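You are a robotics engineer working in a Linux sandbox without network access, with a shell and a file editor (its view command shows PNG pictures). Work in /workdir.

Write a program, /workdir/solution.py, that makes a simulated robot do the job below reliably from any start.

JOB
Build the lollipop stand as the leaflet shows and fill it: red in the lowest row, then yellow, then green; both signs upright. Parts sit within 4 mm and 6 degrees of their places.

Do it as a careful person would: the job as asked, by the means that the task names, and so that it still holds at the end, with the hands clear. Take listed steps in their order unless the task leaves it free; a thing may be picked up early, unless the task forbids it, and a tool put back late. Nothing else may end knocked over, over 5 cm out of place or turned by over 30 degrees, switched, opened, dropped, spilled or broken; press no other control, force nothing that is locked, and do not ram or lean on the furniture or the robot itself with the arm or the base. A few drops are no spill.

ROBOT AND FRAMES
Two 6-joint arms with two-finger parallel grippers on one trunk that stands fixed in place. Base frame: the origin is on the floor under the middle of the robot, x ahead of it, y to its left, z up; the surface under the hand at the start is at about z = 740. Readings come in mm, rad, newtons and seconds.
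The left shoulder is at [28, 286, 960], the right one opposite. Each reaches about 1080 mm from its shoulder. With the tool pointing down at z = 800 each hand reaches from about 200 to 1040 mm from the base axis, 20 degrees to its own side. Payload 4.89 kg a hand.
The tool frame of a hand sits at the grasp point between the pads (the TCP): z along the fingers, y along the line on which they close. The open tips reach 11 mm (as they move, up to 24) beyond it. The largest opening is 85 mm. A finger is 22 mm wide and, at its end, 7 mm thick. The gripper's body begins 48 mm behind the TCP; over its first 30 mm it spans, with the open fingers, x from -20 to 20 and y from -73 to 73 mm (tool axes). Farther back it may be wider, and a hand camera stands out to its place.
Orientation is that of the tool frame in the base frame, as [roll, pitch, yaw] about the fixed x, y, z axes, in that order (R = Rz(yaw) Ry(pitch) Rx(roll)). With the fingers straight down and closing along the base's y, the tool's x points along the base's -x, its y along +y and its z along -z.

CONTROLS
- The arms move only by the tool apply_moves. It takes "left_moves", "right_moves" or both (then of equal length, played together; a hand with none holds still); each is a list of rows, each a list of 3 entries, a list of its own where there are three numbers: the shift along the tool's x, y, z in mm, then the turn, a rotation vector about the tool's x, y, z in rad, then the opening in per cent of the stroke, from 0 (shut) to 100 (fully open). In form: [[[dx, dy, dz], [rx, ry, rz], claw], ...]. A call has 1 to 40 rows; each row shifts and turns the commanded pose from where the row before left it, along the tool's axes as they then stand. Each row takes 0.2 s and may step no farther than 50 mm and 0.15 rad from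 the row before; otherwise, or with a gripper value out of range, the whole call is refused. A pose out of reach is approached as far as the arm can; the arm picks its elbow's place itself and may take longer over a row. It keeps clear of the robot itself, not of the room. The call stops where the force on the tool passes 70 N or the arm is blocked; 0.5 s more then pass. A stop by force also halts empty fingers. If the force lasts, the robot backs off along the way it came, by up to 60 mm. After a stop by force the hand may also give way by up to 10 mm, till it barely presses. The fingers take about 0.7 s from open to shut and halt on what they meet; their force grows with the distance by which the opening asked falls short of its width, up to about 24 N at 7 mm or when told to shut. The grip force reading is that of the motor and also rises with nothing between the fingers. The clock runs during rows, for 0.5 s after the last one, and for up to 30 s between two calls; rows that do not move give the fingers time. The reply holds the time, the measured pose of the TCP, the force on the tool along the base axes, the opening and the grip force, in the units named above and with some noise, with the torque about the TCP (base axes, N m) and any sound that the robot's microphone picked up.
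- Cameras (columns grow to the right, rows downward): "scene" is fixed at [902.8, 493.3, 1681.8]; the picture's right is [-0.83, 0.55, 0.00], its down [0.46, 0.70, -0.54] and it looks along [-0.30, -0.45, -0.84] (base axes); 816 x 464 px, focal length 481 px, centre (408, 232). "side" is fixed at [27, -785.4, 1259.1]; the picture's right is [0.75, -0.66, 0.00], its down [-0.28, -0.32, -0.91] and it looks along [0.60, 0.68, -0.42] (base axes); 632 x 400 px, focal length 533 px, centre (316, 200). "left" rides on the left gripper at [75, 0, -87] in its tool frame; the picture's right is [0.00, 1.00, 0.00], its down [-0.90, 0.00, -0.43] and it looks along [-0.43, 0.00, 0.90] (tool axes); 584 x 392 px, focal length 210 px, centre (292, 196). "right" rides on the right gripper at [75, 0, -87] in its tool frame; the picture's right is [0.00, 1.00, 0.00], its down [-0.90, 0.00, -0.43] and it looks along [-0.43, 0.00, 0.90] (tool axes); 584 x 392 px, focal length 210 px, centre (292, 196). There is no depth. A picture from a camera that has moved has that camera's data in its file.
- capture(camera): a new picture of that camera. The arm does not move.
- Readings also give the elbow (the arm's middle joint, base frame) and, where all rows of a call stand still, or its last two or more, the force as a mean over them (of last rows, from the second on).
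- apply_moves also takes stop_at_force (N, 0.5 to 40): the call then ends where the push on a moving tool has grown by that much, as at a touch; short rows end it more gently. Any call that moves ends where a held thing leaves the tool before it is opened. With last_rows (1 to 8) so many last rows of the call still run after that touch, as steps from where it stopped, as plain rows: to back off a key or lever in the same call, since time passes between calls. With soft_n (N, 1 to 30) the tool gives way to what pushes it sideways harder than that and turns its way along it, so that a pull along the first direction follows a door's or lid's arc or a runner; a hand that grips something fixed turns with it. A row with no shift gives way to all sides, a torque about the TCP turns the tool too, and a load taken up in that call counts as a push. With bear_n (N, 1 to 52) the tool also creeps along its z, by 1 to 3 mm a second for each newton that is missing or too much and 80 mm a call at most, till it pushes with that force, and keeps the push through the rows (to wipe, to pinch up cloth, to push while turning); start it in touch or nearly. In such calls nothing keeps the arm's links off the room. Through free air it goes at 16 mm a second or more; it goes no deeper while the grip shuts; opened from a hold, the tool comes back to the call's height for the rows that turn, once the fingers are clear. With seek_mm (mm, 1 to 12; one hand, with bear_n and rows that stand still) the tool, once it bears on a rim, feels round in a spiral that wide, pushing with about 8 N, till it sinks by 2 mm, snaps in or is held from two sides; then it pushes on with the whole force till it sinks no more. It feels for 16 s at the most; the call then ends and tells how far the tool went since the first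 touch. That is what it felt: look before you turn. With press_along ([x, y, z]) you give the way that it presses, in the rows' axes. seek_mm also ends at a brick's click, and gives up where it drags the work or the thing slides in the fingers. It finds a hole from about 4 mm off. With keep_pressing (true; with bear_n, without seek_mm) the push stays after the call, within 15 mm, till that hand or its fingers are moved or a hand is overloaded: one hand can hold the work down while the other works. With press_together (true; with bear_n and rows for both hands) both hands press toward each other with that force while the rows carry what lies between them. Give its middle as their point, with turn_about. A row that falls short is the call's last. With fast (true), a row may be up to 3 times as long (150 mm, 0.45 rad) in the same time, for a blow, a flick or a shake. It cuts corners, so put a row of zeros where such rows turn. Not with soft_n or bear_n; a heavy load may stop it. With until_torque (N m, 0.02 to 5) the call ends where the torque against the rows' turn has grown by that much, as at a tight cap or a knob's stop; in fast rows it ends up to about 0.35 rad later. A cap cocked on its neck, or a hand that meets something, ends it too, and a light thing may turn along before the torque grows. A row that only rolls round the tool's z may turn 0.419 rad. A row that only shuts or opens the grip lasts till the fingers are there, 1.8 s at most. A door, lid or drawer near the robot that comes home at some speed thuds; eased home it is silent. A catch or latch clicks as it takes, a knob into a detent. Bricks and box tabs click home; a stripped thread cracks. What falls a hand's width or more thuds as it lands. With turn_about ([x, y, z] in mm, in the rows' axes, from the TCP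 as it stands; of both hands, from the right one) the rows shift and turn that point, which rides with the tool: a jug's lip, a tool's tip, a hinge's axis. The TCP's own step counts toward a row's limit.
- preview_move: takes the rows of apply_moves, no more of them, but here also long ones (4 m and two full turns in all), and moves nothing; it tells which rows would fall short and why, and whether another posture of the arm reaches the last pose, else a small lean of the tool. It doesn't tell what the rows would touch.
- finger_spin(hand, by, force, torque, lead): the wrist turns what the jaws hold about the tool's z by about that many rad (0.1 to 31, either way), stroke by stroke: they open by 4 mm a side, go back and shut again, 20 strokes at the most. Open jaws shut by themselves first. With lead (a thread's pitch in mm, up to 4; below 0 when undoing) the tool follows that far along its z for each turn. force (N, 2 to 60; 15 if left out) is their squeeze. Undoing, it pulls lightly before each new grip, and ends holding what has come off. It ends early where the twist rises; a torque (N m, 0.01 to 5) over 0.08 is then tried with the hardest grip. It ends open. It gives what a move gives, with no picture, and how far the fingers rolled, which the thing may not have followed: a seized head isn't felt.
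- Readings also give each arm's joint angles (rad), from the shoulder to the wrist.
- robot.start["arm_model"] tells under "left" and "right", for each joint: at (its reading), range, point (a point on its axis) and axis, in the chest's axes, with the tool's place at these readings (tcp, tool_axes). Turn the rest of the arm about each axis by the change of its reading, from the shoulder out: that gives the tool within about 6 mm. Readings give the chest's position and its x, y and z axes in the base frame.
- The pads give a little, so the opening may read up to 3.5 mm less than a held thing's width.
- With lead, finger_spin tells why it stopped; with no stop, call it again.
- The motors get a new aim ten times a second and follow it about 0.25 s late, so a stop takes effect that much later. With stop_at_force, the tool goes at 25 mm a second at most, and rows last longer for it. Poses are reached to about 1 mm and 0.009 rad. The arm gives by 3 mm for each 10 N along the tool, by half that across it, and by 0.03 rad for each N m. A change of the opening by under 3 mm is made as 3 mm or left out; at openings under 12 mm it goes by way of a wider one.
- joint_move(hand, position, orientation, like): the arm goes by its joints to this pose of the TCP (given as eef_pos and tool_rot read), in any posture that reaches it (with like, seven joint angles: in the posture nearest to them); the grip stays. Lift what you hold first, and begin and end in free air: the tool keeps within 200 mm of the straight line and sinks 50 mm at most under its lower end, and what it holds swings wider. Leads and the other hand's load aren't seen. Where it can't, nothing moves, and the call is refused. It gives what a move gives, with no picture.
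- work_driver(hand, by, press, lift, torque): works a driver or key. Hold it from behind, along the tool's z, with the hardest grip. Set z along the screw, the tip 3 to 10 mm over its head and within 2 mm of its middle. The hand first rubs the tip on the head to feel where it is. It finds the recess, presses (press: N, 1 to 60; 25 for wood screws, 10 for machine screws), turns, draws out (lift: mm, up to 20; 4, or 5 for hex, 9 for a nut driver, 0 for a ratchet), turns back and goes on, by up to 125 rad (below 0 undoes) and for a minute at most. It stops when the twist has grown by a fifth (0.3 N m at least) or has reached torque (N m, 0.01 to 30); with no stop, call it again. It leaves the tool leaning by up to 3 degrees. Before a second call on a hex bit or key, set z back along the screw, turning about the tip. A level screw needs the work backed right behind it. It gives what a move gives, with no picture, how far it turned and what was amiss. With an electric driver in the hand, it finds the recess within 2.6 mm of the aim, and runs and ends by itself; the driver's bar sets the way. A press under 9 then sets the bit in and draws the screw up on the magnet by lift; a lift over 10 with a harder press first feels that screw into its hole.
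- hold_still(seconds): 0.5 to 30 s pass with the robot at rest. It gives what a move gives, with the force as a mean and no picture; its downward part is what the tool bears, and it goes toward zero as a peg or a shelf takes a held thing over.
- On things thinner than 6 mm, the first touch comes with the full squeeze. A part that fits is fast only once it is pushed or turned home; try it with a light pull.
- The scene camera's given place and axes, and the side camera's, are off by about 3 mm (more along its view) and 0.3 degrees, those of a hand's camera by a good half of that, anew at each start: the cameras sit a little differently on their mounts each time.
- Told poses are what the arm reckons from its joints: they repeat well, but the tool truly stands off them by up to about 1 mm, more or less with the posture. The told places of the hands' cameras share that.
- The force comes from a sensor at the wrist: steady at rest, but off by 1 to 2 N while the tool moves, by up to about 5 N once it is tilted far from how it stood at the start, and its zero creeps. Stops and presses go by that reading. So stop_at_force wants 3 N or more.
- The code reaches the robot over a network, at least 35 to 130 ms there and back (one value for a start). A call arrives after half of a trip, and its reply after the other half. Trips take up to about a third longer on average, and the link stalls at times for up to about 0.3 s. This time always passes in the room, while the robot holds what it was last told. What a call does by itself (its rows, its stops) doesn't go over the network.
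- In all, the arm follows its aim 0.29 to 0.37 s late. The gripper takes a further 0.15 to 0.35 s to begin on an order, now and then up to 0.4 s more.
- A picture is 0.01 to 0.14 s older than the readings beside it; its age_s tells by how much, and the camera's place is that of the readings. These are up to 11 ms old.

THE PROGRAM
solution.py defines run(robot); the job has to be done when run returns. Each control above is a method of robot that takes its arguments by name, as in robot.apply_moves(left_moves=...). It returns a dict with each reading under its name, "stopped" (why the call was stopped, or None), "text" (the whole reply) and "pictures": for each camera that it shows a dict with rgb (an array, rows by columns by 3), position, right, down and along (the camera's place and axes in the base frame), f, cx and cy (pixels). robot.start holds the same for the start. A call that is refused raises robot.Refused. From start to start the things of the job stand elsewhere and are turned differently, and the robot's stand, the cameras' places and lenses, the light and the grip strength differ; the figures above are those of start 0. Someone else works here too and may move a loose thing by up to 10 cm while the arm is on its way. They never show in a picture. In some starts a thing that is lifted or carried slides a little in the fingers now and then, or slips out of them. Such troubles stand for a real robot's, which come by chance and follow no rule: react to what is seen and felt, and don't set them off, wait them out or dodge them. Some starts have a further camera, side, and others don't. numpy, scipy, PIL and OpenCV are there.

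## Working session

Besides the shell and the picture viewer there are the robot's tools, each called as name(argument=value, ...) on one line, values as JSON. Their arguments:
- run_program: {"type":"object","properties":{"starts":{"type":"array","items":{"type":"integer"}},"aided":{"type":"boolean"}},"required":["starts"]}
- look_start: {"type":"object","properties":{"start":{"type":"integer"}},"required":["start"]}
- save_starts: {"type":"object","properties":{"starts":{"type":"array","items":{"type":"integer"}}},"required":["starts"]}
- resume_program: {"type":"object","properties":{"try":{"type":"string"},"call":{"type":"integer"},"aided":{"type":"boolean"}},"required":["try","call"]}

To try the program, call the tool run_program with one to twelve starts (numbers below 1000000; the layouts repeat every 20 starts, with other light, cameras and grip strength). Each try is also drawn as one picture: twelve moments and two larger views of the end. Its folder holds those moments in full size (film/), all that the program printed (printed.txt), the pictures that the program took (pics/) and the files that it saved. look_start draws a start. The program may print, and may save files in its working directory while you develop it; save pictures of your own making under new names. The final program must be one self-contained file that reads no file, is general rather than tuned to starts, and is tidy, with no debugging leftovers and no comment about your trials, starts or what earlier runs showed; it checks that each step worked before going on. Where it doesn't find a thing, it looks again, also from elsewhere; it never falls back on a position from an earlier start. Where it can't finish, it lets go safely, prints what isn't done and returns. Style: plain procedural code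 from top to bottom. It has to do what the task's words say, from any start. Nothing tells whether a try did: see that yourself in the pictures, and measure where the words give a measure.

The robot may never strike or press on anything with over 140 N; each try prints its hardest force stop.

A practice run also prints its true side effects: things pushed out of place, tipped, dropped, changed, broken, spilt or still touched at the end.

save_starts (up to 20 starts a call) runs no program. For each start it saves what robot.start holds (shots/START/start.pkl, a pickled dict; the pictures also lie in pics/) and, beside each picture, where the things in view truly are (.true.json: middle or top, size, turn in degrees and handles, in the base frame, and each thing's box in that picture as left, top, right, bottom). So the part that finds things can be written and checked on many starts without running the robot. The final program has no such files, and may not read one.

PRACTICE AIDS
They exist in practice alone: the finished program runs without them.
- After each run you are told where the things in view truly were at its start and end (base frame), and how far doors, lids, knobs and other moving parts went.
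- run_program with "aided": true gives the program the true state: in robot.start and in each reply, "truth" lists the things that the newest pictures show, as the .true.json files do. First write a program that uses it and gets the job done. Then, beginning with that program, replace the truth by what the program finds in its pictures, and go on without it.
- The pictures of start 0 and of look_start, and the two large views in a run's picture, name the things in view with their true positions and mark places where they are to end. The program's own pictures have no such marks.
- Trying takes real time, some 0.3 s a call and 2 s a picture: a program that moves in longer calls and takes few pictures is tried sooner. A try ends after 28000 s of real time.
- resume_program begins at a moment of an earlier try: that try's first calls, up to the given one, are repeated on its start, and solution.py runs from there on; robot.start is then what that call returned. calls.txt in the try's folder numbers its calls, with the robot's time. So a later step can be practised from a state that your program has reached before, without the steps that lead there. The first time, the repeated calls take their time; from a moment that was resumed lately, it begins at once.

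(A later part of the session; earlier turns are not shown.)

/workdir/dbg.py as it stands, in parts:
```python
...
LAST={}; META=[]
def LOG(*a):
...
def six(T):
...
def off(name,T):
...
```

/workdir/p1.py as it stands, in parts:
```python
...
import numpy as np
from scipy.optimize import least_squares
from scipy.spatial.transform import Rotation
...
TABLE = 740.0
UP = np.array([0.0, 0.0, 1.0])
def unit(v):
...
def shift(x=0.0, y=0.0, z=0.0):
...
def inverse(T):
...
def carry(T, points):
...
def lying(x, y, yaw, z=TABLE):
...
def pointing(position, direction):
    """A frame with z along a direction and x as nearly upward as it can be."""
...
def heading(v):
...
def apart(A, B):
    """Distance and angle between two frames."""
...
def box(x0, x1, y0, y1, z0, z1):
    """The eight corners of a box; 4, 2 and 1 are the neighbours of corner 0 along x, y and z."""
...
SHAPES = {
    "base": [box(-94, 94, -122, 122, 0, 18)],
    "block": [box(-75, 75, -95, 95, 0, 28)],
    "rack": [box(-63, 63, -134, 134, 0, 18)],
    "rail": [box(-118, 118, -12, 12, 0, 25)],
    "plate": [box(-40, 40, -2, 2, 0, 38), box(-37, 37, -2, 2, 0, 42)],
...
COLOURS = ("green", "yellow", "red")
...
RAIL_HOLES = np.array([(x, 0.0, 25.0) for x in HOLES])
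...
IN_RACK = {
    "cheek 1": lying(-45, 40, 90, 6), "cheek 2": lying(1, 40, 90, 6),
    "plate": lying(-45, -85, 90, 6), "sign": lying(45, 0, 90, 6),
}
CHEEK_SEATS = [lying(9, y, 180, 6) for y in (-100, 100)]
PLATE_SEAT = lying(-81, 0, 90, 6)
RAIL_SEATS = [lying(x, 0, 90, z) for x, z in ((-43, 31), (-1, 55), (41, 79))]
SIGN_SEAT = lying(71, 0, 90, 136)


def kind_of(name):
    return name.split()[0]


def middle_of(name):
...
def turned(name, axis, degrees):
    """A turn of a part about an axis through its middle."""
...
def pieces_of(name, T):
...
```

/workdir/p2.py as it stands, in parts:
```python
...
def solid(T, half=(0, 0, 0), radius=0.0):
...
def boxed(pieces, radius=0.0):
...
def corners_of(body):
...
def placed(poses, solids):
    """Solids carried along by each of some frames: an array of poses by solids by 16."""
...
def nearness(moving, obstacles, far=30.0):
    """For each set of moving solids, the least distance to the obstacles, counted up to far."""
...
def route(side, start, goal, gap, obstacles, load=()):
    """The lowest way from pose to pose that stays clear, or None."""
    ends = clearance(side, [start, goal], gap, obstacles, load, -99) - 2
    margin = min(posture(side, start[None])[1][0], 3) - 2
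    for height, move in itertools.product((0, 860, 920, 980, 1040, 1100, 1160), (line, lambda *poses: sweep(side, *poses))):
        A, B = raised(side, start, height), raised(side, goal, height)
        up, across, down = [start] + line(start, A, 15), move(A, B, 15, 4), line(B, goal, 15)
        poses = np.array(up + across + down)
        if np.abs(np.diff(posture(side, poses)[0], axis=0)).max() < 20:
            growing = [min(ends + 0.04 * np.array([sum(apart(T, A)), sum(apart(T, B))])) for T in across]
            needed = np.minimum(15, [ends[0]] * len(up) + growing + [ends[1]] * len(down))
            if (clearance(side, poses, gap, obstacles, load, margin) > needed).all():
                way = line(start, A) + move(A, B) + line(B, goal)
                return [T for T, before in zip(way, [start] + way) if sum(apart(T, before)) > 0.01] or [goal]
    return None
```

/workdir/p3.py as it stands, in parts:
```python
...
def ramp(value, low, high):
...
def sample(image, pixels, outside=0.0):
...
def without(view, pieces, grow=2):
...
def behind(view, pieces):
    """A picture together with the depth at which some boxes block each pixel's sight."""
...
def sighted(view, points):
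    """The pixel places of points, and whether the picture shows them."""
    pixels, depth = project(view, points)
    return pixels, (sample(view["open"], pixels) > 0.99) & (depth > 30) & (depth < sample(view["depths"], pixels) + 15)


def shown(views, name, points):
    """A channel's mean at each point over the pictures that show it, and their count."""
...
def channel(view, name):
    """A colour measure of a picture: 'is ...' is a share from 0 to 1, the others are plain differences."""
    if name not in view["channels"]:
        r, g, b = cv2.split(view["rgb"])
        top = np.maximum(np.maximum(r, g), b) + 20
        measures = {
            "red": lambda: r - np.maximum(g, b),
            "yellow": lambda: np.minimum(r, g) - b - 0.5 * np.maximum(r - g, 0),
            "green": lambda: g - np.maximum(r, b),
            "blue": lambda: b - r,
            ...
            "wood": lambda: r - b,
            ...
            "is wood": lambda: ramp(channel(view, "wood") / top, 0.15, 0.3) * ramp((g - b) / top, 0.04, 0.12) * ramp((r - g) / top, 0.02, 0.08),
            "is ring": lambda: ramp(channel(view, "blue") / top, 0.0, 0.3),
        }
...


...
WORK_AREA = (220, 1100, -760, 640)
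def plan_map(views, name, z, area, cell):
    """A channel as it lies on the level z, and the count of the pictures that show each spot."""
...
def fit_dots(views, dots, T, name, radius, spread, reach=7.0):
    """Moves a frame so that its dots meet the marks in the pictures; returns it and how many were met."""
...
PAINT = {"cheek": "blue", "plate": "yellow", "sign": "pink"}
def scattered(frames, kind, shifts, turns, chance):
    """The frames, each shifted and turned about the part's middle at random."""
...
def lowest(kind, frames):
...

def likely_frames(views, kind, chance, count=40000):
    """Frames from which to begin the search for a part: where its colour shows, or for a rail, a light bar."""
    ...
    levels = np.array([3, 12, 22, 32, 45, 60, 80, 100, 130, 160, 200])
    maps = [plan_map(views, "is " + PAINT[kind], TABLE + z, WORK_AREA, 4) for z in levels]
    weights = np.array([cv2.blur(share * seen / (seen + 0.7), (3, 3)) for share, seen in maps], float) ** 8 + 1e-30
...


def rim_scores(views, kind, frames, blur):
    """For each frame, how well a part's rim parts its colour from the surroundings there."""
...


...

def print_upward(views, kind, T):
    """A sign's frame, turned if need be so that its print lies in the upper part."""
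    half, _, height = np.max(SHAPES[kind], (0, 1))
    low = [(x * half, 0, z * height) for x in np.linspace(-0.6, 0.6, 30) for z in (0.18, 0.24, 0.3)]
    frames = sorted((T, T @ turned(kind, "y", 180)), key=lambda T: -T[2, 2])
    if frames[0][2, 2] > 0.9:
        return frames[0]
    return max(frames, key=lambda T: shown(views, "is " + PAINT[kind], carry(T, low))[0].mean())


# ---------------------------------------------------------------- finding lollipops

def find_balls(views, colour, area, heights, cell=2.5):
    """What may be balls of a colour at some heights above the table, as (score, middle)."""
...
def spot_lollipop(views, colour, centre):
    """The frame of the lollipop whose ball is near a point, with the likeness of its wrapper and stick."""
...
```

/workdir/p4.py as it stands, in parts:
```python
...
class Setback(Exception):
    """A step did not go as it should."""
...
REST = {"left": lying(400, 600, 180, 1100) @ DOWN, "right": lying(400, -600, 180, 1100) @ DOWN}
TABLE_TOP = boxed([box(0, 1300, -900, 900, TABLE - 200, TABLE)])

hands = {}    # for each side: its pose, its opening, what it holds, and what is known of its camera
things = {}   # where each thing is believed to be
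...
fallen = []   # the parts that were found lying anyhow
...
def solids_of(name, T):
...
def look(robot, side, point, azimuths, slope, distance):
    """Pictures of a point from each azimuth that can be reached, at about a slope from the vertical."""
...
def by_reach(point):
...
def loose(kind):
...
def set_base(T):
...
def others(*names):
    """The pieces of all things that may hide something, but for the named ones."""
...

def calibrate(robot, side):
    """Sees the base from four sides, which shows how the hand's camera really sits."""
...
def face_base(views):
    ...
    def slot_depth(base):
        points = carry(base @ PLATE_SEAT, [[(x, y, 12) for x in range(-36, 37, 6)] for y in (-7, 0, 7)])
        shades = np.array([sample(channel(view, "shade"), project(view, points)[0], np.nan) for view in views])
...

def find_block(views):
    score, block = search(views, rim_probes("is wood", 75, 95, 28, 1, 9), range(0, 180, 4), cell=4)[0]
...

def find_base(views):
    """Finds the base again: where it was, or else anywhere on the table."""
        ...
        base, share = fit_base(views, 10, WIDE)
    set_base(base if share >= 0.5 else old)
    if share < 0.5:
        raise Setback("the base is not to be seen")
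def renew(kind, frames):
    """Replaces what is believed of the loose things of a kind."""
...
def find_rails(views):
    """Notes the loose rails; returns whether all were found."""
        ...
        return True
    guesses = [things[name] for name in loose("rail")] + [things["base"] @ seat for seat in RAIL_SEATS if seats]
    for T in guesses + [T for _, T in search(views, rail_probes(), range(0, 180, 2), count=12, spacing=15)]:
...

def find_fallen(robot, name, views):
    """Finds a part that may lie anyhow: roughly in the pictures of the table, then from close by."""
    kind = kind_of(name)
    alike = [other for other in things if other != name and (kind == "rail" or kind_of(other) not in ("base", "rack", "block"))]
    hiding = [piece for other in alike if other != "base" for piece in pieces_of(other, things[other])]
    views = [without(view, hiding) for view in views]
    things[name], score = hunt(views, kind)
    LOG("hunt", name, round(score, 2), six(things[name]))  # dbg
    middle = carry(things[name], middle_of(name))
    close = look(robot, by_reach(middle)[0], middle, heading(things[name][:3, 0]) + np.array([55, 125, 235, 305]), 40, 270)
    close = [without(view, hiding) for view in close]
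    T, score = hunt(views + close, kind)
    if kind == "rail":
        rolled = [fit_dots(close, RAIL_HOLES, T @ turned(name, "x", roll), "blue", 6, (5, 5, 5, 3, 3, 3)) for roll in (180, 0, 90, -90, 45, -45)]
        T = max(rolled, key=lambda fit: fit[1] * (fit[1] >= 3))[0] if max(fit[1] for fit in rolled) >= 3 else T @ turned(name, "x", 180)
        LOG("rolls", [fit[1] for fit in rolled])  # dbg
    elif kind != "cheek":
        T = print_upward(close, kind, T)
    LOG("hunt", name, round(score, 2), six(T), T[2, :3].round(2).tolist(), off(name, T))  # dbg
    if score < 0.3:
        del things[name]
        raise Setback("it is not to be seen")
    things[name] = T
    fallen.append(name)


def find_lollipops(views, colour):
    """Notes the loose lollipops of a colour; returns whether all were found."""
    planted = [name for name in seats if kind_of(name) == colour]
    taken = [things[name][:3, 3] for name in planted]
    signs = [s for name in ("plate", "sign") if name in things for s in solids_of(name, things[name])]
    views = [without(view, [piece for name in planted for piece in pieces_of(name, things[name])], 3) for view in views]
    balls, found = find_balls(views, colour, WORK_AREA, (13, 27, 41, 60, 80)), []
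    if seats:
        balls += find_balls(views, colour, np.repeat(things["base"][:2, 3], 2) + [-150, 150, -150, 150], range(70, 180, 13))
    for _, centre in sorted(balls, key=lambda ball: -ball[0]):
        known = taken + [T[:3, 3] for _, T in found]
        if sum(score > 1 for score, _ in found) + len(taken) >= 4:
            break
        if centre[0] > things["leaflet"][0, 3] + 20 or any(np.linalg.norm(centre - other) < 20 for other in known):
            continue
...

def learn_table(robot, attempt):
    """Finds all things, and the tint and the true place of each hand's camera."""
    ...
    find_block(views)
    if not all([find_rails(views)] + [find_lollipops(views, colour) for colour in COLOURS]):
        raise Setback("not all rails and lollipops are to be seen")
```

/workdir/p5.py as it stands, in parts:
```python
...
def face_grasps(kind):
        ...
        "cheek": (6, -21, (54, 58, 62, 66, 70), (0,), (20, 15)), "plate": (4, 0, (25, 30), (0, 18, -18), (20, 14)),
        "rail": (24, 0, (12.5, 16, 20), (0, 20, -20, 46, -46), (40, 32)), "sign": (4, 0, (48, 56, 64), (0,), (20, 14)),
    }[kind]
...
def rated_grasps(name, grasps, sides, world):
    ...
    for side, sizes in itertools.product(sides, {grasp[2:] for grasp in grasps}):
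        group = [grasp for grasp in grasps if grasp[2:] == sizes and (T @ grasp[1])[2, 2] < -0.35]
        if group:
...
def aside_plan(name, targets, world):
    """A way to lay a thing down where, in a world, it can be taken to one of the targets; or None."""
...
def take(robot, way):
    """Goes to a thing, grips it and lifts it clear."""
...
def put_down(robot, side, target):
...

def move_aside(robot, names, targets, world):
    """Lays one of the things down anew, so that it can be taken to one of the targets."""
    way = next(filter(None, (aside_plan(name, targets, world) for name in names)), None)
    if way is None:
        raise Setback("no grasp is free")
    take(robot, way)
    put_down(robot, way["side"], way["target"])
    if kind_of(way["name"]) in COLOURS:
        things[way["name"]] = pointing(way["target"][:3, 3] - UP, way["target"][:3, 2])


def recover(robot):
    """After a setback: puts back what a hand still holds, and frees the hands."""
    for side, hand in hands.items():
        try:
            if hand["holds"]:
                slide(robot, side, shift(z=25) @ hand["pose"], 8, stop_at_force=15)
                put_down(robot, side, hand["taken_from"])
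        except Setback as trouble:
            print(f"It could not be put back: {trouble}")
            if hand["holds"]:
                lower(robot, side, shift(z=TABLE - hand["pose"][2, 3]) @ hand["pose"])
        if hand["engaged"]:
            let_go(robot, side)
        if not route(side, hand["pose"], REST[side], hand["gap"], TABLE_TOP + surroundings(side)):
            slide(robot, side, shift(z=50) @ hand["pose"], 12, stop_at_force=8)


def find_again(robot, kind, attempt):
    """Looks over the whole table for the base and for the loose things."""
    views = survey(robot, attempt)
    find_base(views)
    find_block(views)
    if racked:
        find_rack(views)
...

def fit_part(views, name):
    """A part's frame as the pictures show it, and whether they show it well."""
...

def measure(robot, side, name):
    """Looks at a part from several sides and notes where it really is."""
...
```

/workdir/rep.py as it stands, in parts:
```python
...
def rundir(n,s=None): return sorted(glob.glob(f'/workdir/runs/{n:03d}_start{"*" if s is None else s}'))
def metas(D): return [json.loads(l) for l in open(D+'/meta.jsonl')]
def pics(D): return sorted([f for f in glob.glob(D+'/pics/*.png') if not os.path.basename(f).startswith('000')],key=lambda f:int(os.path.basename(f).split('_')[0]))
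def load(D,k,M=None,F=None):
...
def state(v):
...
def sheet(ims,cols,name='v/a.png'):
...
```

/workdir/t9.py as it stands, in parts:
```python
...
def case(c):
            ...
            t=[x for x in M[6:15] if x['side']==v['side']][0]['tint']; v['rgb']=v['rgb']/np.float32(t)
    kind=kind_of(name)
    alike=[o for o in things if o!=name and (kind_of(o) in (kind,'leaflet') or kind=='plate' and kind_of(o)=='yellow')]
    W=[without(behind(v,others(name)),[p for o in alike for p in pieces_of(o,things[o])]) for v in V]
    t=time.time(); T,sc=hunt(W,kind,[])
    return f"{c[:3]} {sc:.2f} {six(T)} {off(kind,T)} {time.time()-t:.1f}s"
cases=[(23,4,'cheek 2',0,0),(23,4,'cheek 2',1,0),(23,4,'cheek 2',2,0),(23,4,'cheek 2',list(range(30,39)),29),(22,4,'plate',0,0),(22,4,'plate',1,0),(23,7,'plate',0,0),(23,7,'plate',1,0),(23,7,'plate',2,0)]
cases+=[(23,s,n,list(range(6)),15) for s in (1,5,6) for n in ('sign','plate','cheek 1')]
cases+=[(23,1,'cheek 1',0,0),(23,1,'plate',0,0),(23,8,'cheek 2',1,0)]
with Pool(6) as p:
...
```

```bash
cd /workdir && python - <<'E'
s=open('p3.py').read()
a=s.index('def rim_scores('); b=s.index('def print_upward')
s=s[:a]+'''def face_points(kind, count):
    """Points spread evenly over a flat part's middle plane, or over a rail's top."""
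    corners = np.array(SHAPES[kind])
    points = corners.min((0, 1)) + (np.arange(count)[:, None] * [0.754878, 0.43016, 0.56984] + 0.5) % 1 * np.ptp(corners, axis=(0, 1))
    points = points[((points[:, None] >= corners[:, 0]) & (points[:, None] <= corners[:, 7])).all(2).any(1)]
    return points * [1, 1, 0] + 25 * UP if kind == "rail" else points * [1, 0, 1]


def cover_scores(views, kind, frames, count):
    """For each frame: in the pictures, the part's area that has its colour less the area that has not, in pixels."""
    points = face_points(kind, count) @ frames[:, :3, :3].transpose(0, 2, 1) + frames[:, None, :3, 3]
    normals, size, total = frames[:, :3, 2 if kind == "rail" else 1], np.prod(np.sort(np.ptp(SHAPES[kind], axis=(0, 1)))[1:]), 0
    for view in views:
        pixels, seen = sighted(view, points)
        rays = points.mean(1) - view["at"][:3, 3]
        scale = view["f"] ** 2 * size / count / np.maximum((rays ** 2).sum(1), 1e4) * (np.abs((unit(rays) * normals).sum(1)) + 0.06)
        total = total + scale * (seen * (2 * sample(channel(view, kind), pixels) - 1)).sum(1)
    return total / len(views) - 10 * np.maximum(TABLE - 3 - lowest(kind, frames), 0)


def hunt(views, kind, guesses):
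    """The best frame of a part and its score, by random climbs from guesses and from all over the table."""
    chance = np.random.default_rng(len(views))
    frames = np.vstack([np.reshape(guesses, (-1, 4, 4)), likely_frames(views, kind, chance)])
    scores = cover_scores(views, kind, frames, 40)
    scores[:len(guesses)] = np.inf
    turns = np.array([0, 0.5, 0.5]) if kind == "rail" else 60 / np.linalg.norm(middle_of(kind) + [30, 0, 0])
    for step in (14, 13, 12, 11, 10, 9, 8, 7, 6, 5, 4, 3, 3, 2, 2, 1.5, 1):
        kept, count = frames[np.argsort(-scores)[:int(step ** 2 / 2) + 2]], int(700 / step)
        frames = np.vstack([kept, scattered(np.tile(kept, (200000 // count // len(kept), 1, 1)), kind, 0.7 * step, turns * step, chance)])
        scores = cover_scores(views, kind, frames, count).reshape(-1, len(kept))
        frames, scores = frames.reshape(-1, len(kept), 4, 4)[scores.argmax(0), np.arange(len(kept))], scores.max(0)
    return frames[scores.argmax()], scores.max()


'''+s[b:]
s=s.replace("count=40000","count=15000")
s=s.replace('''            "is ring":''','''            "cheek": lambda: channel(view, "is blue"),
            "plate": lambda: cv2.morphologyEx(channel(view, "is yellow"), cv2.MORPH_CLOSE, np.ones((7, 7), np.uint8)),
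            "sign": lambda: cv2.morphologyEx(channel(view, "is pink"), cv2.MORPH_CLOSE, np.ones((15, 15), np.uint8)),
            "rail": lambda: ramp(cv2.morphologyEx(channel(view, "white"), cv2.MORPH_TOPHAT, np.ones((45, 45), np.uint8)), 10, 35),
            "is ring":''')
s=s.replace('''maps = [plan_map(views, "is " + PAINT[kind], TABLE + z''','''maps = [plan_map(views, kind, TABLE + z''')
open('p3.py','w').write(s)
t=open('t9.py').read()
t=t.replace("Pool(6)","Pool(2)").replace("cases+=[(23,1,'cheek 1'","cases+=[(22,5,'rail 9',0,0),(22,7,'rail 9',0,0),(23,8,'rail 9',1,0)]\ncases+=[(23,1,'cheek 1'")
t=t.replace("    kind=kind_of(name)\n","    kind=kind_of(name)\n    if kind=='rail':\n        tr=[x['centre'] for x in LAST['p']['truth'] if x['name']=='white rail' and x['tilt']<20]\n        for o in loose('rail'):\n            if min([np.linalg.norm(things[o][:2,3]-c[:2]) for c in np.array(tr)])>8: del things[o]\n")
open('t9.py','w').write(t)
E
OMP_NUM_THREADS=1 python t9.py
```

```text
(23, 4, 'cheek 2') 275.38 [925.6 404.6 749.3  -3.   -3.7 105.4] truth[-3.1  1.  -3. ]t0 2.0s
(23, 4, 'cheek 2') 152.54 [924.8 406.4 748.6   1.2   0.3 105.5] truth[-3.4  2.2 -2.6]t4 1.6s
(23, 4, 'cheek 2') 220.07 [923.  406.5 753.5   1.6  -4.5 107.3] truth[-0.6 -3.4 -7.4]t4 1.4s
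(23, 4, 'cheek 2') 511.10 [917.5 400.5 758.7   0.9  -0.1 104.4] truth[ -0.3  -1.9 -12.7]t0 2.2s
(22, 4, 'plate') 188.31 [674.6  45.4 760.   -4.2   5.6 -88. ] truth[ 1.1  0.2 -1.8]t0 2.7s
(22, 4, 'plate') 60.42 [ 679.8   45.9  799.5  125.7 -121.6  -11.1] truth[ 2.5 -0.2 -0.4]t0 3.0s
(23, 7, 'plate') 261.78 [505.4 -30.8 761.9  76.8 -57.  -59.4] truth[-1.4 -2.   0.7]t90 2.4s
(23, 7, 'plate') 398.63 [620.5  31.1 741.2 -87.9  -0.3  -0.3] truth[-0.5 -0.   0.9]t90 3.1s
(23, 7, 'plate') 462.68 [548.1  43.3 742.9 -75.4 -58.4  61.3] truth[-0.1  1.2  0.6]t90 3.3s
(23, 1, 'sign') 475.84 [ 824.5  266.8  910.9  -77.3 -118.   -53.6] truth[-54.7  27.   86.9]t0 2.5s
(23, 1, 'plate') 115.97 [777.2 263.2 756.   -1.    1.5 -89.1] truth[  3.1  -1.6 -10. ]t0 2.4s
(23, 1, 'cheek 1') 171.72 [783.9 394.  747.6  -2.5  -5.5  93.4] truth[-5.9  3.4 -0.7]t0 1.3s
(23, 5, 'sign') 343.81 [800.  299.8 745.3   3.8  -5.4 -99.9] truth[ 0.3 -7.4  1.2]t0 2.5s
(23, 5, 'plate') 87.23 [684.7 232.5 749.5   0.2   4.9  78.8] truth[ 0.5  0.9 -3.4]t0 2.6s
(23, 5, 'cheek 1') 137.93 [707.7 359.5 753.4   0.   -0.3  80.7] truth[-2.4  1.1 -7.4]t0 1.5s
(23, 6, 'sign') 405.32 [899.2 162.7 751.6  -4.2  -0.   61.7] truth[ 3.5  3.8 -5.7]t0 2.8s
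(23, 6, 'plate') 112.91 [776.9 131.4 752.8  -6.7   1.7  60.1] truth[ 2.9  1.  -6.4]t0 2.3s
(23, 6, 'cheek 1') 187.45 [834.4 244.7 753.6  -0.5  -1.3  62.8] truth[ 2.9  0.1 -7.6]t0 1.9s
(22, 5, 'rail 9') 930.15 [472.2 -65.3 938.4   7.   -8.   83.2] truth[  33.5  -77.1 -176.1]t0 4.7s
(22, 7, 'rail 9') 732.72 [ 604.4 -328.   788.4  -13.3   11.   128.2] truth[ 509.9 -189.2   83.1]t0 4.3s
(23, 8, 'rail 9') 666.11 [648.4 182.3 750.9  -5.8   5.   97.7] truth[-1.7 -0.5 -1.5]t89 4.1s
(23, 1, 'cheek 1') 487.82 [611.7 -63.3 749.7   0.6  -2.4 179.6] truth[ 2.1 -0.3 -3.7]t0 1.8s
(23, 1, 'plate') 39.41 [519.3  35.  765.3   3.8   2.5  89.9] truth[  0.    0.4 -19.4]t0 2.6s
(23, 8, 'cheek 2') 390.16 [ 639.3   58.9  751.8    0.9   -0.3 -177.5] truth[-0.4  0.1 -5.8]t0 1.4s
```

```bash
cd /workdir && python - <<'E'
s=open('p3.py').read()
def rep(a,b):
    global s
    assert s.count(a)==1,a
    s=s.replace(a,b)
a=s.index('def face_points('); b=s.index('def print_upward')
s=s[:a]+'''def cover_scores(views, kind, frames, count):
    """For each frame of a flat part: the pixels within it that have its colour, less those that have not."""
    corners, size = np.array(SHAPES[kind]), np.ptp(SHAPES[kind], axis=(0, 1))
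    points = corners.min((0, 1)) * [1, 0, 0] + (np.arange(count)[:, None] * [0.754878, 0, 0.56984]) % 1 * size
    points = points[((points[:, None] >= corners[:, 0]) & (points[:, None] <= corners[:, 7])).all(2).any(1)]
    points, total = points @ frames[:, :3, :3].transpose(0, 2, 1) + frames[:, None, :3, 3], 0
    for view in views:
        pixels, seen = sighted(view, points)
        rays = points.mean(1) - view["at"][:3, 3]
        scale = view["f"] ** 2 / np.maximum((rays ** 2).sum(1), 1e4) * (np.abs((unit(rays) * frames[:, :3, 1]).sum(1)) + 0.06)
        total = total + scale * (seen * (2 * sample(channel(view, kind), pixels) - 1)).sum(1)
    return total * size[0] * size[2] / count / len(views)


def bar_scores(views, frames):
    """For each frame of a rail: in how many hundredths of its rim its top is lighter than what lies around it."""
    rims = np.array([[(x, y * (12 + gap), 25) for x in range(-110, 111, 20) for y in (-1, 1)]
                     + [(x * (118 + gap), y, 25) for x in (-1, 1) for y in (-8, -3, 3, 8)] for gap in (-3.5, 3.5)])
    points, total, count = rims[:, None] @ frames[:, :3, :3].transpose(0, 2, 1) + frames[:, None, :3, 3], 0, 0.5
    for view in views:
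        pixels, seen = sighted(view, points)
        inside, outside = sample(channel(view, "white"), pixels)
        total, count = total + seen.all(0) * np.clip((inside - outside) / 25, -1, 1), count + seen.all(0)
    return 100 * (total / count).mean(1)


def hunt(views, kind, guesses):
    """The best frame of a part and its score, by random climbs from guesses and from all over the table."""
    def rate(frames, count):
        scores = bar_scores(views, frames) if kind == "rail" else cover_scores(views, kind, frames, count)
        return scores - 10 * np.maximum(TABLE - 3 - lowest(kind, frames), 0)

    chance = np.random.default_rng(len(views))
    frames = np.vstack([np.reshape(guesses, (-1, 4, 4)), likely_frames(views, kind, chance)])
    scores = rate(frames, 40) + 1e4 * (np.arange(len(frames)) < len(guesses))
    turns = np.array([0, 0.5, 0.5]) if kind == "rail" else 60 / np.linalg.norm(middle_of(kind) + [30, 0, 0])
    for step in (14, 13, 12, 11, 10, 9, 8, 7, 6, 5, 4, 3, 3, 2, 2, 1.5, 1):
        kept, count = frames[np.argsort(-scores)[:int(step ** 2 / 2) + 2]], int(700 / step)
        frames = np.vstack([kept, scattered(np.tile(kept, (200000 // count // len(kept), 1, 1)), kind, 0.7 * step, turns * step, chance)])
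        scores = rate(frames, count).reshape(-1, len(kept))
        frames, scores = frames.reshape(-1, len(kept), 4, 4)[scores.argmax(0), np.arange(len(kept))], scores.max(0)
    return frames[scores.argmax()], scores.max()


'''+s[b:]
rep('''            "rail": lambda: ramp(cv2.morphologyEx(channel(view, "white"), cv2.MORPH_TOPHAT, np.ones((45, 45), np.uint8)), 10, 35),
''','')
rep('''sample(view["depths"], pixels) + 15)''','''sample(view["depths"], pixels) + 4)''')
open('p3.py','w').write(s)
t=open('t9.py').read()
t=t.replace("behind(v,others(name))","behind(v,others(name)+pieces_of('base',things['base']))")
open('t9.py','w').write(t)
E
OMP_NUM_THREADS=1 python t9.py
```

```text
(23, 4, 'cheek 2') 281.33 [921.4 404.8 749.5  -1.2  -3.  106.4] truth[-3.2 -0.9 -3.4]t0 1.4s
(23, 4, 'cheek 2') 157.28 [919.5 404.4 746.9   4.1   4.1 104. ] truth[-2.8  2.2 -0.8]t4 1.5s
(23, 4, 'cheek 2') 224.27 [919.7 406.2 747.3   3.7   1.8 104.4] truth[-3.3  0.3 -1.1]t4 1.4s
(23, 4, 'cheek 2') 539.97 [918.9 400.1 751.6  -0.8   0.  105.2] truth[-1.1 -1.5 -5.6]t0 2.9s
(22, 4, 'plate') 188.22 [ 679.1   44.4  801.5 -121.8 -125.2    4.5] truth[-1.   0.1  1.6]t0 5.8s
(22, 4, 'plate') 60.32 [ 679.8   47.   800.2 -121.4 -125.3   10.8] truth[-2.4  0.4  0.4]t0 3.1s
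(23, 7, 'plate') 262.03 [505.6 -30.8 762.7  78.3 -57.8 -57.8] truth[-1.8 -2.1  0.9]t90 2.5s
(23, 7, 'plate') 398.89 [620.2  31.4 740.8 -88.    0.   -0.7] truth[-0.4 -0.5  0.7]t90 2.5s
(23, 7, 'plate') 461.50 [507.   52.9 742.  -62.3  79.  -79.1] truth[ 0.1  0.1 -0.4]t90 2.5s
(23, 1, 'sign') 482.73 [ 818.8  269.   921.1 -111.1   70.3   40.9] truth[ 75.8 -28.5  86.3]t0 3.3s
(23, 1, 'plate') 116.09 [777.3 263.7 755.9   3.9  -1.2  91.2] truth[-3.   1.7 -9.8]t0 5.7s
(23, 1, 'cheek 1') 173.14 [779.5 389.8 749.7  -1.9  -0.8  91.1] truth[-5.7  3.3 -3.6]t0 1.4s
(23, 5, 'sign') 326.44 [798.3 300.7 751.9  -5.5  -3.7  80.1] truth[-0.9  6.  -5.5]t0 3.6s
(23, 5, 'plate') 89.57 [680.9 235.6 744.6  10.5   6.8  80.4] truth[-0.4  0.2  1.8]t0 4.7s
(23, 5, 'cheek 1') 136.39 [707.5 361.2 756.1   0.9  -1.2  81.1] truth[ -2.8   0.7 -10. ]t0 1.6s
(23, 6, 'sign') 406.98 [898.7 166.7 751.   -2.4  -1.1  62.2] truth[ 1.5  2.1 -5.4]t0 3.0s
(23, 6, 'plate') 111.59 [ 777.4  132.9  754.4    2.9   -5.2 -119.5] truth[-2.5 -0.8 -8.3]t0 3.5s
(23, 6, 'cheek 1') 190.76 [833.5 243.9 752.1  -1.2   0.5  62.6] truth[ 1.7  0.1 -6. ]t0 1.9s
(22, 5, 'rail 9') 85.71 [452.  56. 740.   0.   0.  96.] truth[ 0.8 -2.1 -0.5]t90 5.4s
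(22, 7, 'rail 9') 86.29 [522.4 229.3 737.4   0.1  -0.1  98. ] truth[2.2 3.1 2.1]t90 3.2s
(23, 8, 'rail 9') 83.76 [646.8 182.1 754.6  -6.3   5.1  97.4] truth[-1.4 -2.2 -5.2]t89 4.4s
(23, 1, 'cheek 1') 514.86 [611.3 -64.  748.5   0.7  -1.3 179.6] truth[ 2.  -0.1 -2.5]t0 2.5s
(23, 1, 'plate') 39.32 [519.3  34.6 764.7  -3.7   3.7 -90.1] truth[ -0.4  -0.4 -18.8]t0 3.1s
(23, 8, 'cheek 2') 400.55 [ 637.5   58.6  749.    -0.7   -0.3 -177.8] truth[-0.9 -0.  -2.9]t0 1.4s
```

```bash
cd /workdir && cat > t8.py <<'E'
exec(open('rep.py').read())
rows=[]
for s in (1,5,6,8):
    D=rundir(23,s)[0]; M=metas(D); F=pics(D)
    for name,W,H in (('plate',40,42),('sign',118,95)):
        ks=[k for k,m in enumerate(M) if m['who']=='look<measure' and name not in m['seats'] and np.linalg.norm(np.array(m['things'][name])[:3,3]-np.array(m['things']['base'])[:3,3])<200]
        last=[k for k in ks if k>ks[0]+20]
        V=[load(D,k,M,F) for k in ks[:4]]; state(load(D,ks[min(len(ks)-1,3)]+1,M,F))
        V=[behind(v,others(name)+pieces_of('base',things['base'])) for v in V]
        x,z=np.meshgrid(np.linspace(-W,W,240),np.linspace(H,0,100))
        P=carry(things[name],np.stack([x,0*x,z],-1))
        ims=[]
        for v in V[:3]:
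            px,seen=sighted(v,P); ims.append((sample(v['rgb'],px)*seen[...,None])[...,::-1].clip(0,255).astype(np.uint8))
        ims+= [np.zeros_like(ims[0])]*(3-len(ims))
        rows+=ims
        sh,c=shown(V,'is '+PAINT[name],P[:,40:200])
        print(s,name,(100*sh.reshape(10,-1).mean(1)).round(0))
sheet(rows,6)
E
python t8.py
```

```text
1 plate [89. 97. 82. 64. 58. 62. 79. 81. 12.  0.]
1 sign [89. 34. 32. 19. 23. 39. 28. 61. 76. 70.]
5 plate [96. 99. 87. 68. 62. 65. 80. 82. 13.  0.]
5 sign [90. 36. 36. 20. 25. 43. 28. 73. 84. 76.]
6 plate [92. 96. 84. 59. 49. 51. 71. 78. 12.  0.]
6 sign [93. 43. 40. 22. 26. 45. 40. 75. 84. 77.]
8 plate [96. 97. 73. 51. 45. 47. 71. 81.  7.  0.]
8 sign [88. 46. 36. 22. 26. 50. 41. 79. 83. 78.]
```

View /workdir/v/a.png

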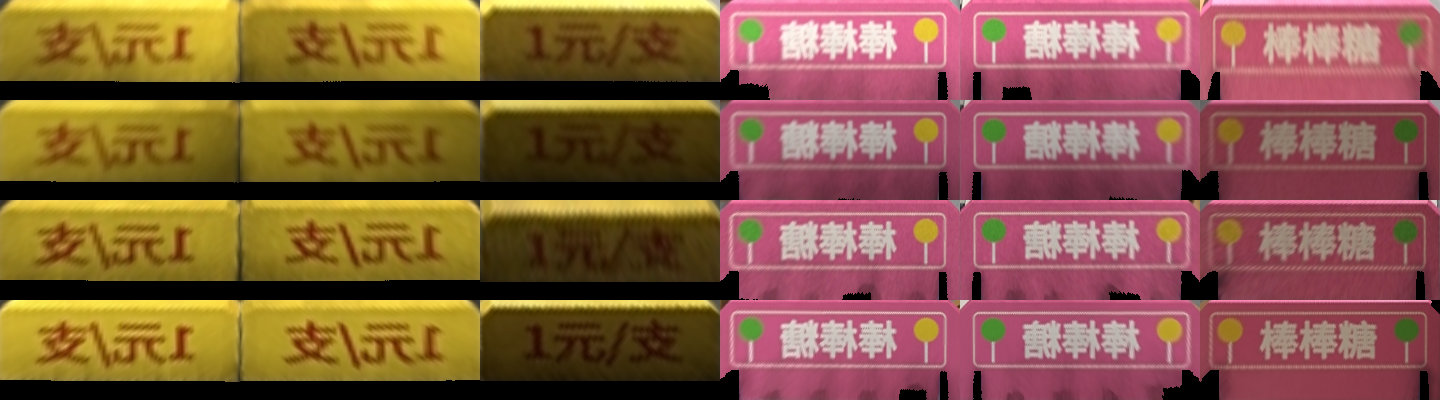

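```bash
cd /workdir && for d in runs/023_start* runs/022_start*; do echo -n "${d#runs/}: "; awk '/^=====/{k=$0; sub(/===== (a|the) /,"",k); if(k~/cheek|plate|sign/) printf " | %s:",substr(k,1,3)} /^left \(/{ if(k~/cheek|plate|sign/){s=$0; sub(/left \([^)]*\) /,"",s); gsub(/ +/," ",s); printf " %s",s}}' $d/log.txt | cut -c1-330; echo; done
```

```text
023_start1:  | che: 10.6 [ 1.3 -0.5] 12.0 [-0.6 0.3] 1.4 [ 1. -0.1] | che: 12.2 [-0.1 -0.2] 13.1 [-0.9 -1.1] 1.2 [1.4 1.1] | pri: 17.2 [-0.8 0.1] 17.3 [-0.4 1. ] 18.9 [-0.3 -1.8] 17.4 [-2. 0.1] 7.0 [1.4 0.1] | sig: 0.5 [0. 0.6]

023_start4:  | che: 10.0 [0.4 0.7] 11.8 [-0.7 0.4] 2.2 [1.3 0.2] | che:

023_start5:  | che: 1.2 [-0.3 -0. ] | che: 1.2 [0.5 0.5] | pri: 1.1 [0.4 0.1] | sig: 6.6 [0.1 0.7]

023_start6:  | che: -0.3 [ 0.3 -0.3] | che: 9.3 [-0.2 -0.2] 9.9 [-0.9 -0.2] 9.8 [ 0.6 -0.3] 12.3 [0.7 1.7] 12.6 [ 0.3 -1.9] 12.4 [-0.8 1.2] 10.3 [-1. -0.6] 9.4 [-0.1 -0.3] 12.7 [-1.4 0.6] 10.7 [ 1. -0.2] 13.1 [-0.1 1.2] 1.4 [-0.1 -0.4] | pri: 1.1 [0.1 0.1] | sig: 0.1 [ 0.6 -0.3]

023_start7:  | che: 9.4 [-0. 0.3] 10.0 [-1.1 0.3] 10.3 [ 1. -0.] 0.7 [-0. 0.4] | che: 0.7 [-0.4 0.1] | pri: 13.3 [ 0.1 -0.3] 14.2 [-0.3 0.4] 12.7 [ 0.4 -0.3] 14.3 [-1. 0.3] 12.5 [0.3 0.3] 14.4 [-1.3 0.8] 13.7 [-0.2 -0.4] 10.5 [-0.7 0.5] 10.1 [0.2 1.5] 10.9 [-0.1 -1.2] 10.7 [-1. -0.] 10.3 [ 1.1 -0.2] 10.4 [-1.1 0.9] 11.1 [-1.6 -1.1] 10.1 [0.

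023_start8:  | che: 10.4 [0.1 0.2] 0.9 [-0.9 0.6] | che: 1.5 [0.1 0.6] | pri: 0.2 [ 0.2 -0.2] | sig: -1.5 [-1.1 -0.5]

022_start1:  | che: 11.0 [-0.2 0.1] 11.4 [0.3 0.1] 9.4 [0.3 0.4] 1.3 [ 0.2 -0.4] | che: 9.5 [ 0.3 -0. ] 11.2 [-0.2 0.1] 10.8 [0.1 1. ] 0.9 [-0. -0.6] | pri: 12.2 [-0. 0.1] 10.4 [ 0.3 -0.1] 12.4 [0.2 0.8] 12.3 [-0.6 0. ] 12.1 [-0.5 -0.1] 11.5 [ 0.8 -0. ] 13.4 [-0.8 -0.1] 1.3 [ 0.1 -0.2]

022_start2:  | che: 9.6 [-0.3 -0.1] 12.6 [-0. 1.1] 10.7 [-0.9 -0.7] 12.3 [1. 0.8] 0.7 [-0.9 0.3] | che: 10.8 [ 0.3 -0.2] 0.9 [-0.2 0. ] | pri: 1.3 [ 0. -0.6] | sig: 7.0 [-0.5 -0.4] 28.9 [-0.1 -0.1] 7.3 [-0.9 0.3] 6.5 [-0.3 -0.4]

022_start3:  | che: 0.2 [-0.1 -0.4] | che: 0.2 [-0.4 -0.1] | pri: 0.0 [0. 0.1] | sig: -0.6 [-0.1 0.5]

022_start4:  | che: 1.2 [-0.1 0.2] | che: 9.9 [-0.3 0.6] 10.7 [-0.4 0.6] 12.0 [-0.6 0.5] 1.5 [-0.2 -0.1] | pri:

022_start5:  | che: 4.2 [0.9 0.1] | che: 13.4 [-0.1 0.4] 14.6 [-0.1 0.5] 4.2 [0.2 0.5] | pri: 10.2 [-0.2 0.4] 1.4 [-0.3 -0.8]

022_start6:  | che: 1.9 [-0.9 -0.2] | che: 9.3 [ 0.3 -0.1] 0.7 [1. 0.1] | pri: 0.8 [ 0.5 -0.1]

022_start7:  | che: 0.4 [-0.7 0.4] | che: 9.9 [0.2 0.3] 11.0 [-0. 0.2] 0.9 [-0.2 0.1] | pri: 11.4 [-0.5 -0. ] 10.7 [ 0.5 -0.6] 10.3 [0. 1.] 12.2 [-0. -0.4] 1.4 [0.2 0.1]

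022_start8:  | che: 5.5 [-0.3 -0.3] | che: 0.3 [-0. -0.3] | pri: 6.0 [ 0. -0.]
```

```bash
cd /workdir && python - <<'E'
def edit(f):
    global s,cur
    if cur: open(cur,'w').write(s)
    cur=f; s=open(f).read() if f else None
cur=None
def rep(a,b):
    global s
    assert s.count(a)==1,(s.count(a),a)
    s=s.replace(a,b)
def cut(a,b,new):
    global s
    i=s.index(a); j=s.index(b,i); s=s[:i]+new+s[j:]

edit('p1.py')
rep('from scipy.optimize','from scipy.ndimage import grey_erosion\nfrom scipy.optimize')
cut('CHEEK_SEATS = [','\n\ndef kind_of','''SEATS = {
    "cheek": [lying(9, y, 180, 6) for y in (-100, 100)], "plate": [lying(-81, 0, 90, 6)],
    "rail": [lying(x, 0, 90, z) for x, z in ((-43, 31), (-1, 55), (41, 79))], "sign": [lying(71, 0, 90, 136)],
}
''')

edit('p2.py')
rep('''    margin = min(posture''','''    if ends[1] < -4:
        return None
    margin = min(posture''')

edit('p3.py')
cut('def print_upward','# ---------------------------------------------------------------- finding lollipops','''def print_upward(views, kind, T):
    """A sign's frame, turned if need be so that its print lies in the upper part."""
    def paint_below(T):
        half, _, height = np.max(SHAPES[kind], (0, 1))
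        share, seen = shown(views, "is " + PAINT[kind], carry(T, [(x * half, 0, z * height) for x in np.linspace(-0.6, 0.6, 30) for z in (0.24, 0.28, 0.32)]))
        return np.where(seen, share, 0.85).mean()

    LOG("print", [round(float(paint_below(U)), 2) for U in (T, T @ turned(kind, "y", 180))])  # dbg
    return max((T, T @ turned(kind, "y", 180)), key=paint_below)


''')

edit('p4.py')
rep('''TABLE_TOP = boxed([box(0, 1300, -900, 900, TABLE - 200, TABLE)])

''','''
table_top = boxed([box(0, 1300, -900, 900, TABLE - 200, TABLE)])
''')
s=s.replace('TABLE_TOP','table_top').replace('things["base"] @ PLATE_SEAT','XX').replace('base @ PLATE_SEAT','base @ SEATS["plate"][0]').replace('RAIL_SEATS','SEATS["rail"]')
rep('''def calibrate(''','''def past_things(views, *names):
    """Pictures that know where the base and the other things block the sight of the named ones."""
    return [behind(view, others(*names) + pieces_of("base", things["base"])) for view in views]


def calibrate(''')
rep('''def find_base(views):''','''def find_table_edge(views):
    """Notes where the table ends on the right."""
    area = np.repeat(things["block"][:2, 3], 2) + [-260, 0, -520, -130]
    light, seen = plan_map(views, "light", TABLE, area, 1.0)
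    steps = np.median((light[:, 6:] - light[:, :-6]) * (seen[:, 6:] == seen[:, :-6]), axis=0)
    edge = area[2] + 3 + np.argmax(np.convolve(steps, np.ones(5), "same"))
    LOG("edge", edge - things["block"][1, 3], steps.max())  # dbg
    table_top[:] = boxed([box(0, 1300, edge - 2, 900, TABLE - 200, TABLE)])


def find_base(views):''')
rep('''    set_base(base if share >= 0.5 else old)
''','''    set_base(base if share >= 0.5 and sum(apart(base, old)) > 4 else old)
''')
cut('def find_fallen','def learn_table','''def find_fallen(robot, name, views):
    """Finds a part that may lie anyhow: roughly in pictures of the table, then from close by."""
    kind = kind_of(name)
    alike = [piece for other, T in things.items() if other != name and kind_of(other) in (kind, PAINT.get(kind), "leaflet") for piece in pieces_of(other, T)]
    guesses = [things["base"] @ seat for seat in SEATS[kind]] + [things["rack"] @ IN_RACK[name]] * (kind != "rail")
    views = [without(view, alike) for view in past_things(views, name)]
    if views:
        things[name], score = hunt(views, kind, guesses)
        LOG("hunt", name, round(score), six(things[name]))  # dbg
    middle = carry(things[name], middle_of(name))
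    close = look(robot, by_reach(middle)[0], middle, heading(things[name][:3, 0]) + np.array([55, 125, 235, 305]), 40, 270)
    if len(views + close) < 2:
        raise Setback("it cannot be looked at")
    views += [without(view, alike) for view in past_things(close, name)]
    things[name], score = hunt(views, kind, guesses + [things[name]])
    LOG("hunt", name, round(score), six(things[name]), things[name][2, :3].round(2).tolist(), off(name, things[name]))  # dbg
    if score < 30:
        del things[name]
        raise Setback("it is not to be seen")
    if kind == "rail":
        rolled = [things[name] @ turned(name, "x", roll) for roll in (180, 0, 90, -90, 45, -45)]
        T, rings = max((fit_dots(close, RAIL_HOLES, T, "blue", 6, (5, 5, 5, 3, 3, 3)) for T in rolled), key=lambda fit: fit[1])
        LOG("rolls", rings, T[2, :3].round(2).tolist())  # dbg
        things[name] = T if rings >= 3 else rolled[0]
    else:
        T, seen = fit_part(close, name)
        things[name] = T if seen else things[name]
        if kind != "cheek":
            things[name] = print_upward(past_things(close, name), kind, things[name])
    fallen.append(name)


def find_lollipops(robot, views, colour):
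    """Notes the loose lollipops of a colour, with a closer look at doubtful ones; returns whether all were found."""
    def prepared(views):
        return [without(view, alike, 3) for view in past_things(views, *(name for hue in COLOURS for name in loose(hue)))]

    def is_new(centre):
        return len(planted + found) < 4 and all(np.linalg.norm(centre - T[:3, 3]) > 20 for T in planted + found)

    planted, found, doubts = [things[name] for name in seats if kind_of(name) == colour], [], []
    if len(planted) == 4:
        return True
    alike = [piece for T in planted for piece in pieces_of(colour, T)] + pieces_of("plate", things.get("plate", np.eye(4))) * (colour == "yellow")
    views = prepared(views)
    balls = find_balls(views, colour, WORK_AREA, (13, 27, 41, 60, 80))
    if seats:
        balls += find_balls(views, colour, np.repeat(things["base"][:2, 3], 2) + [-150, 150, -150, 150], range(70, 180, 13))
    pictured = [s for name in ("leaflet", "sign") if name in things for s in solids_of(name, things[name])]
    for _, centre in sorted(balls, key=lambda ball: -ball[0]):
        if is_new(centre) and nearness(np.array([[solid(shift(*centre))]]), pictured)[0] > 8:
            T, wrapper, stick = spot_lollipop(views, colour, centre)
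            LOG(colour, centre, T[:3, 3], np.round(T[:3, 2], 2).tolist(), round(wrapper, 2), round(stick, 2))  # dbg
            if wrapper > 0.78 and stick > 0.3 and is_new(T[:3, 3]):
                found.append(T)
            elif wrapper > 0.4:
                doubts.append((wrapper, T[:3, 3]))
    for centre in [centre for _, centre in sorted(doubts, key=lambda doubt: -doubt[0]) if is_new(centre)][:5]:
        if is_new(centre):
            close = prepared(look(robot, by_reach(centre)[0], centre, (0, 90, 180, 270), 25, 200))
            T, wrapper, stick = spot_lollipop(close or views, colour, centre)
            LOG("doubt", colour, centre, T[:3, 3], np.round(T[:3, 2], 2).tolist(), round(wrapper, 2), round(stick, 2))  # dbg
            if wrapper > 0.68 and stick > 0.1 and is_new(T[:3, 3]):
                found.append(T)
    renew(colour, found)
    return len(planted + found) == 4


''')
rep('''[things["rack"] @ IN_RACK[name]] * (kind != "rail")''','''[things["rack"] @ T for other, T in IN_RACK.items() if other == name]''')
rep('''    if not all([find_rails(views)] + [find_lollipops(views, colour) for colour in COLOURS]):''','''    find_table_edge(views)
    if not all([find_rails(views)] + [find_lollipops(robot, views, colour) for colour in COLOURS]):''')
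t=open('p5.py').read()
i=t.index('def fit_part('); j=t.index('def measure(')
fp=t[i:j]; open('p5.py','w').write(t[:i]+t[j:])
rep('def find_block(',fp+'def find_block(')

edit('p5.py')
s=s.replace('TABLE_TOP','table_top').replace('CHEEK_SEATS','SEATS["cheek"]').replace('RAIL_SEATS','SEATS["rail"]').replace('PLATE_SEAT','SEATS["plate"][0]').replace('SIGN_SEAT','SEATS["sign"][0]')
rep('(48, 56, 64)','(48, 56, 64, 72, 76, 80)')
rep('''(T @ grasp[1])[2, 2] < -0.35]''','''(T @ grasp[1])[2, 2] < (0.2 if name == "sign" else -0.35)]''')
cut('def move_aside','def recover','''def move_aside(robot, names, targets, world):
    """Lays one of the things down anew, so that it can be taken to one of the targets; returns its name, or None."""
    way = next(filter(None, (aside_plan(name, targets, world) for name in names)), None)
    if way:
        take(robot, way)
        put_down(robot, way["side"], way["target"])
        if kind_of(way["name"]) in COLOURS:
            things[way["name"]] = pointing(way["target"][:3, 3] - UP, way["target"][:3, 2])
    return way and way["name"]


def drag_path(name):
    """Frames through which a thing can slide to open table; the sign goes on till its top juts over the table's edge."""
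    T, edge = things[name], corners_of(table_top[0])[0, 1]
    own = lying(*carry(T, middle_of(name))[:2], heading(T[:3, 2] + 0.1 * T[:3, 1]))
    axes = (np.arange(max(320, things["block"][0, 3] - 420), things["leaflet"][0, 3] + 130, 25), edge + np.arange(17, 1100, 25), np.arange(0, 360, 10))
    x, y, yaw = np.meshgrid(*axes, indexing="ij")
    frames = np.array([lying(*cell) for cell in zip(x.flat, y.flat, yaw.flat)])
    obstacles = [s for other, at in things.items() if other != name for s in solids_of(other, at)]
    toll = 0.05 * (30 - nearness(placed(frames, solids_of(name, inverse(own) @ T)), obstacles).reshape(x.shape)) + 3.0 * (y < edge + 40)
    if name == "sign":
        goals = (y < edge + 20) & (yaw == 270) & (x > 380) & (x < things["block"][0, 3] - 120)
    else:
        room = nearness(placed(frames[::36], [solid(np.eye(4), (0, 0, 200))]), obstacles, 300).reshape(x.shape[:2] + (1,))
        goals = (room > np.linalg.norm(np.ptp(SHAPES[kind_of(name)], axis=(0, 1))) / 2 + 45) & (y > edge + 120)
        goals &= np.hypot(x - own[0, 3], y - own[1, 3]) > 60
    steps, costs = np.mgrid[-1:2, -1:2, -1:2], np.where(goals, 0, 1e9)
    lengths = np.linalg.norm(steps, axis=0) + 2.0 * ~steps[:2].any(0)
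    for _ in range(90):
        costs = np.minimum(costs, grey_erosion(costs, structure=-lengths, mode=("wrap" if False else "nearest")) + toll ** 4)
    return frames


''')
open(cur,'w').write(s)
E
python -c "
import scipy; print(scipy.__version__)
from scipy.ndimage import grey_erosion
import numpy as np
print(grey_erosion(np.arange(27.).reshape(3,3,3),structure=np.zeros((3,3,3)),mode=('nearest','nearest','wrap'))[0])"
```

```text
1.16.1Traceback (most recent call last):
  File "<string>", line 5, in <module>
    print(grey_erosion(np.arange(27.).reshape(3,3,3),structure=np.zeros((3,3,3)),mode=('nearest','nearest','wrap'))[0])
          ~~~~~~~~~~~~^^^^^^^^^^^^^^^^^^^^^^^^^^^^^^^^^^^^^^^^^^^^^^^^^^^^^^^^^^^^^^^^^^^^^^^^^^^^^^^^^^^^^^^^^^^^^
    return _filters._min_or_max_filter(input, size, footprint, structure,
           ~~~~~~~~~~~~~~~~~~~~~~~~~~~^^^^^^^^^^^^^^^^^^^^^^^^^^^^^^^^^^^
                                       output, mode, cval, origin, 1,
                                       ^^^^^^^^^^^^^^^^^^^^^^^^^^^^^^
                                       axes=axes)
                                       ^^^^^^^^^^
    raise RuntimeError(
        "A sequence of modes is not supported for non-separable "
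        "footprints")
RuntimeError: A sequence of modes is not supported for non-separable footprints
```

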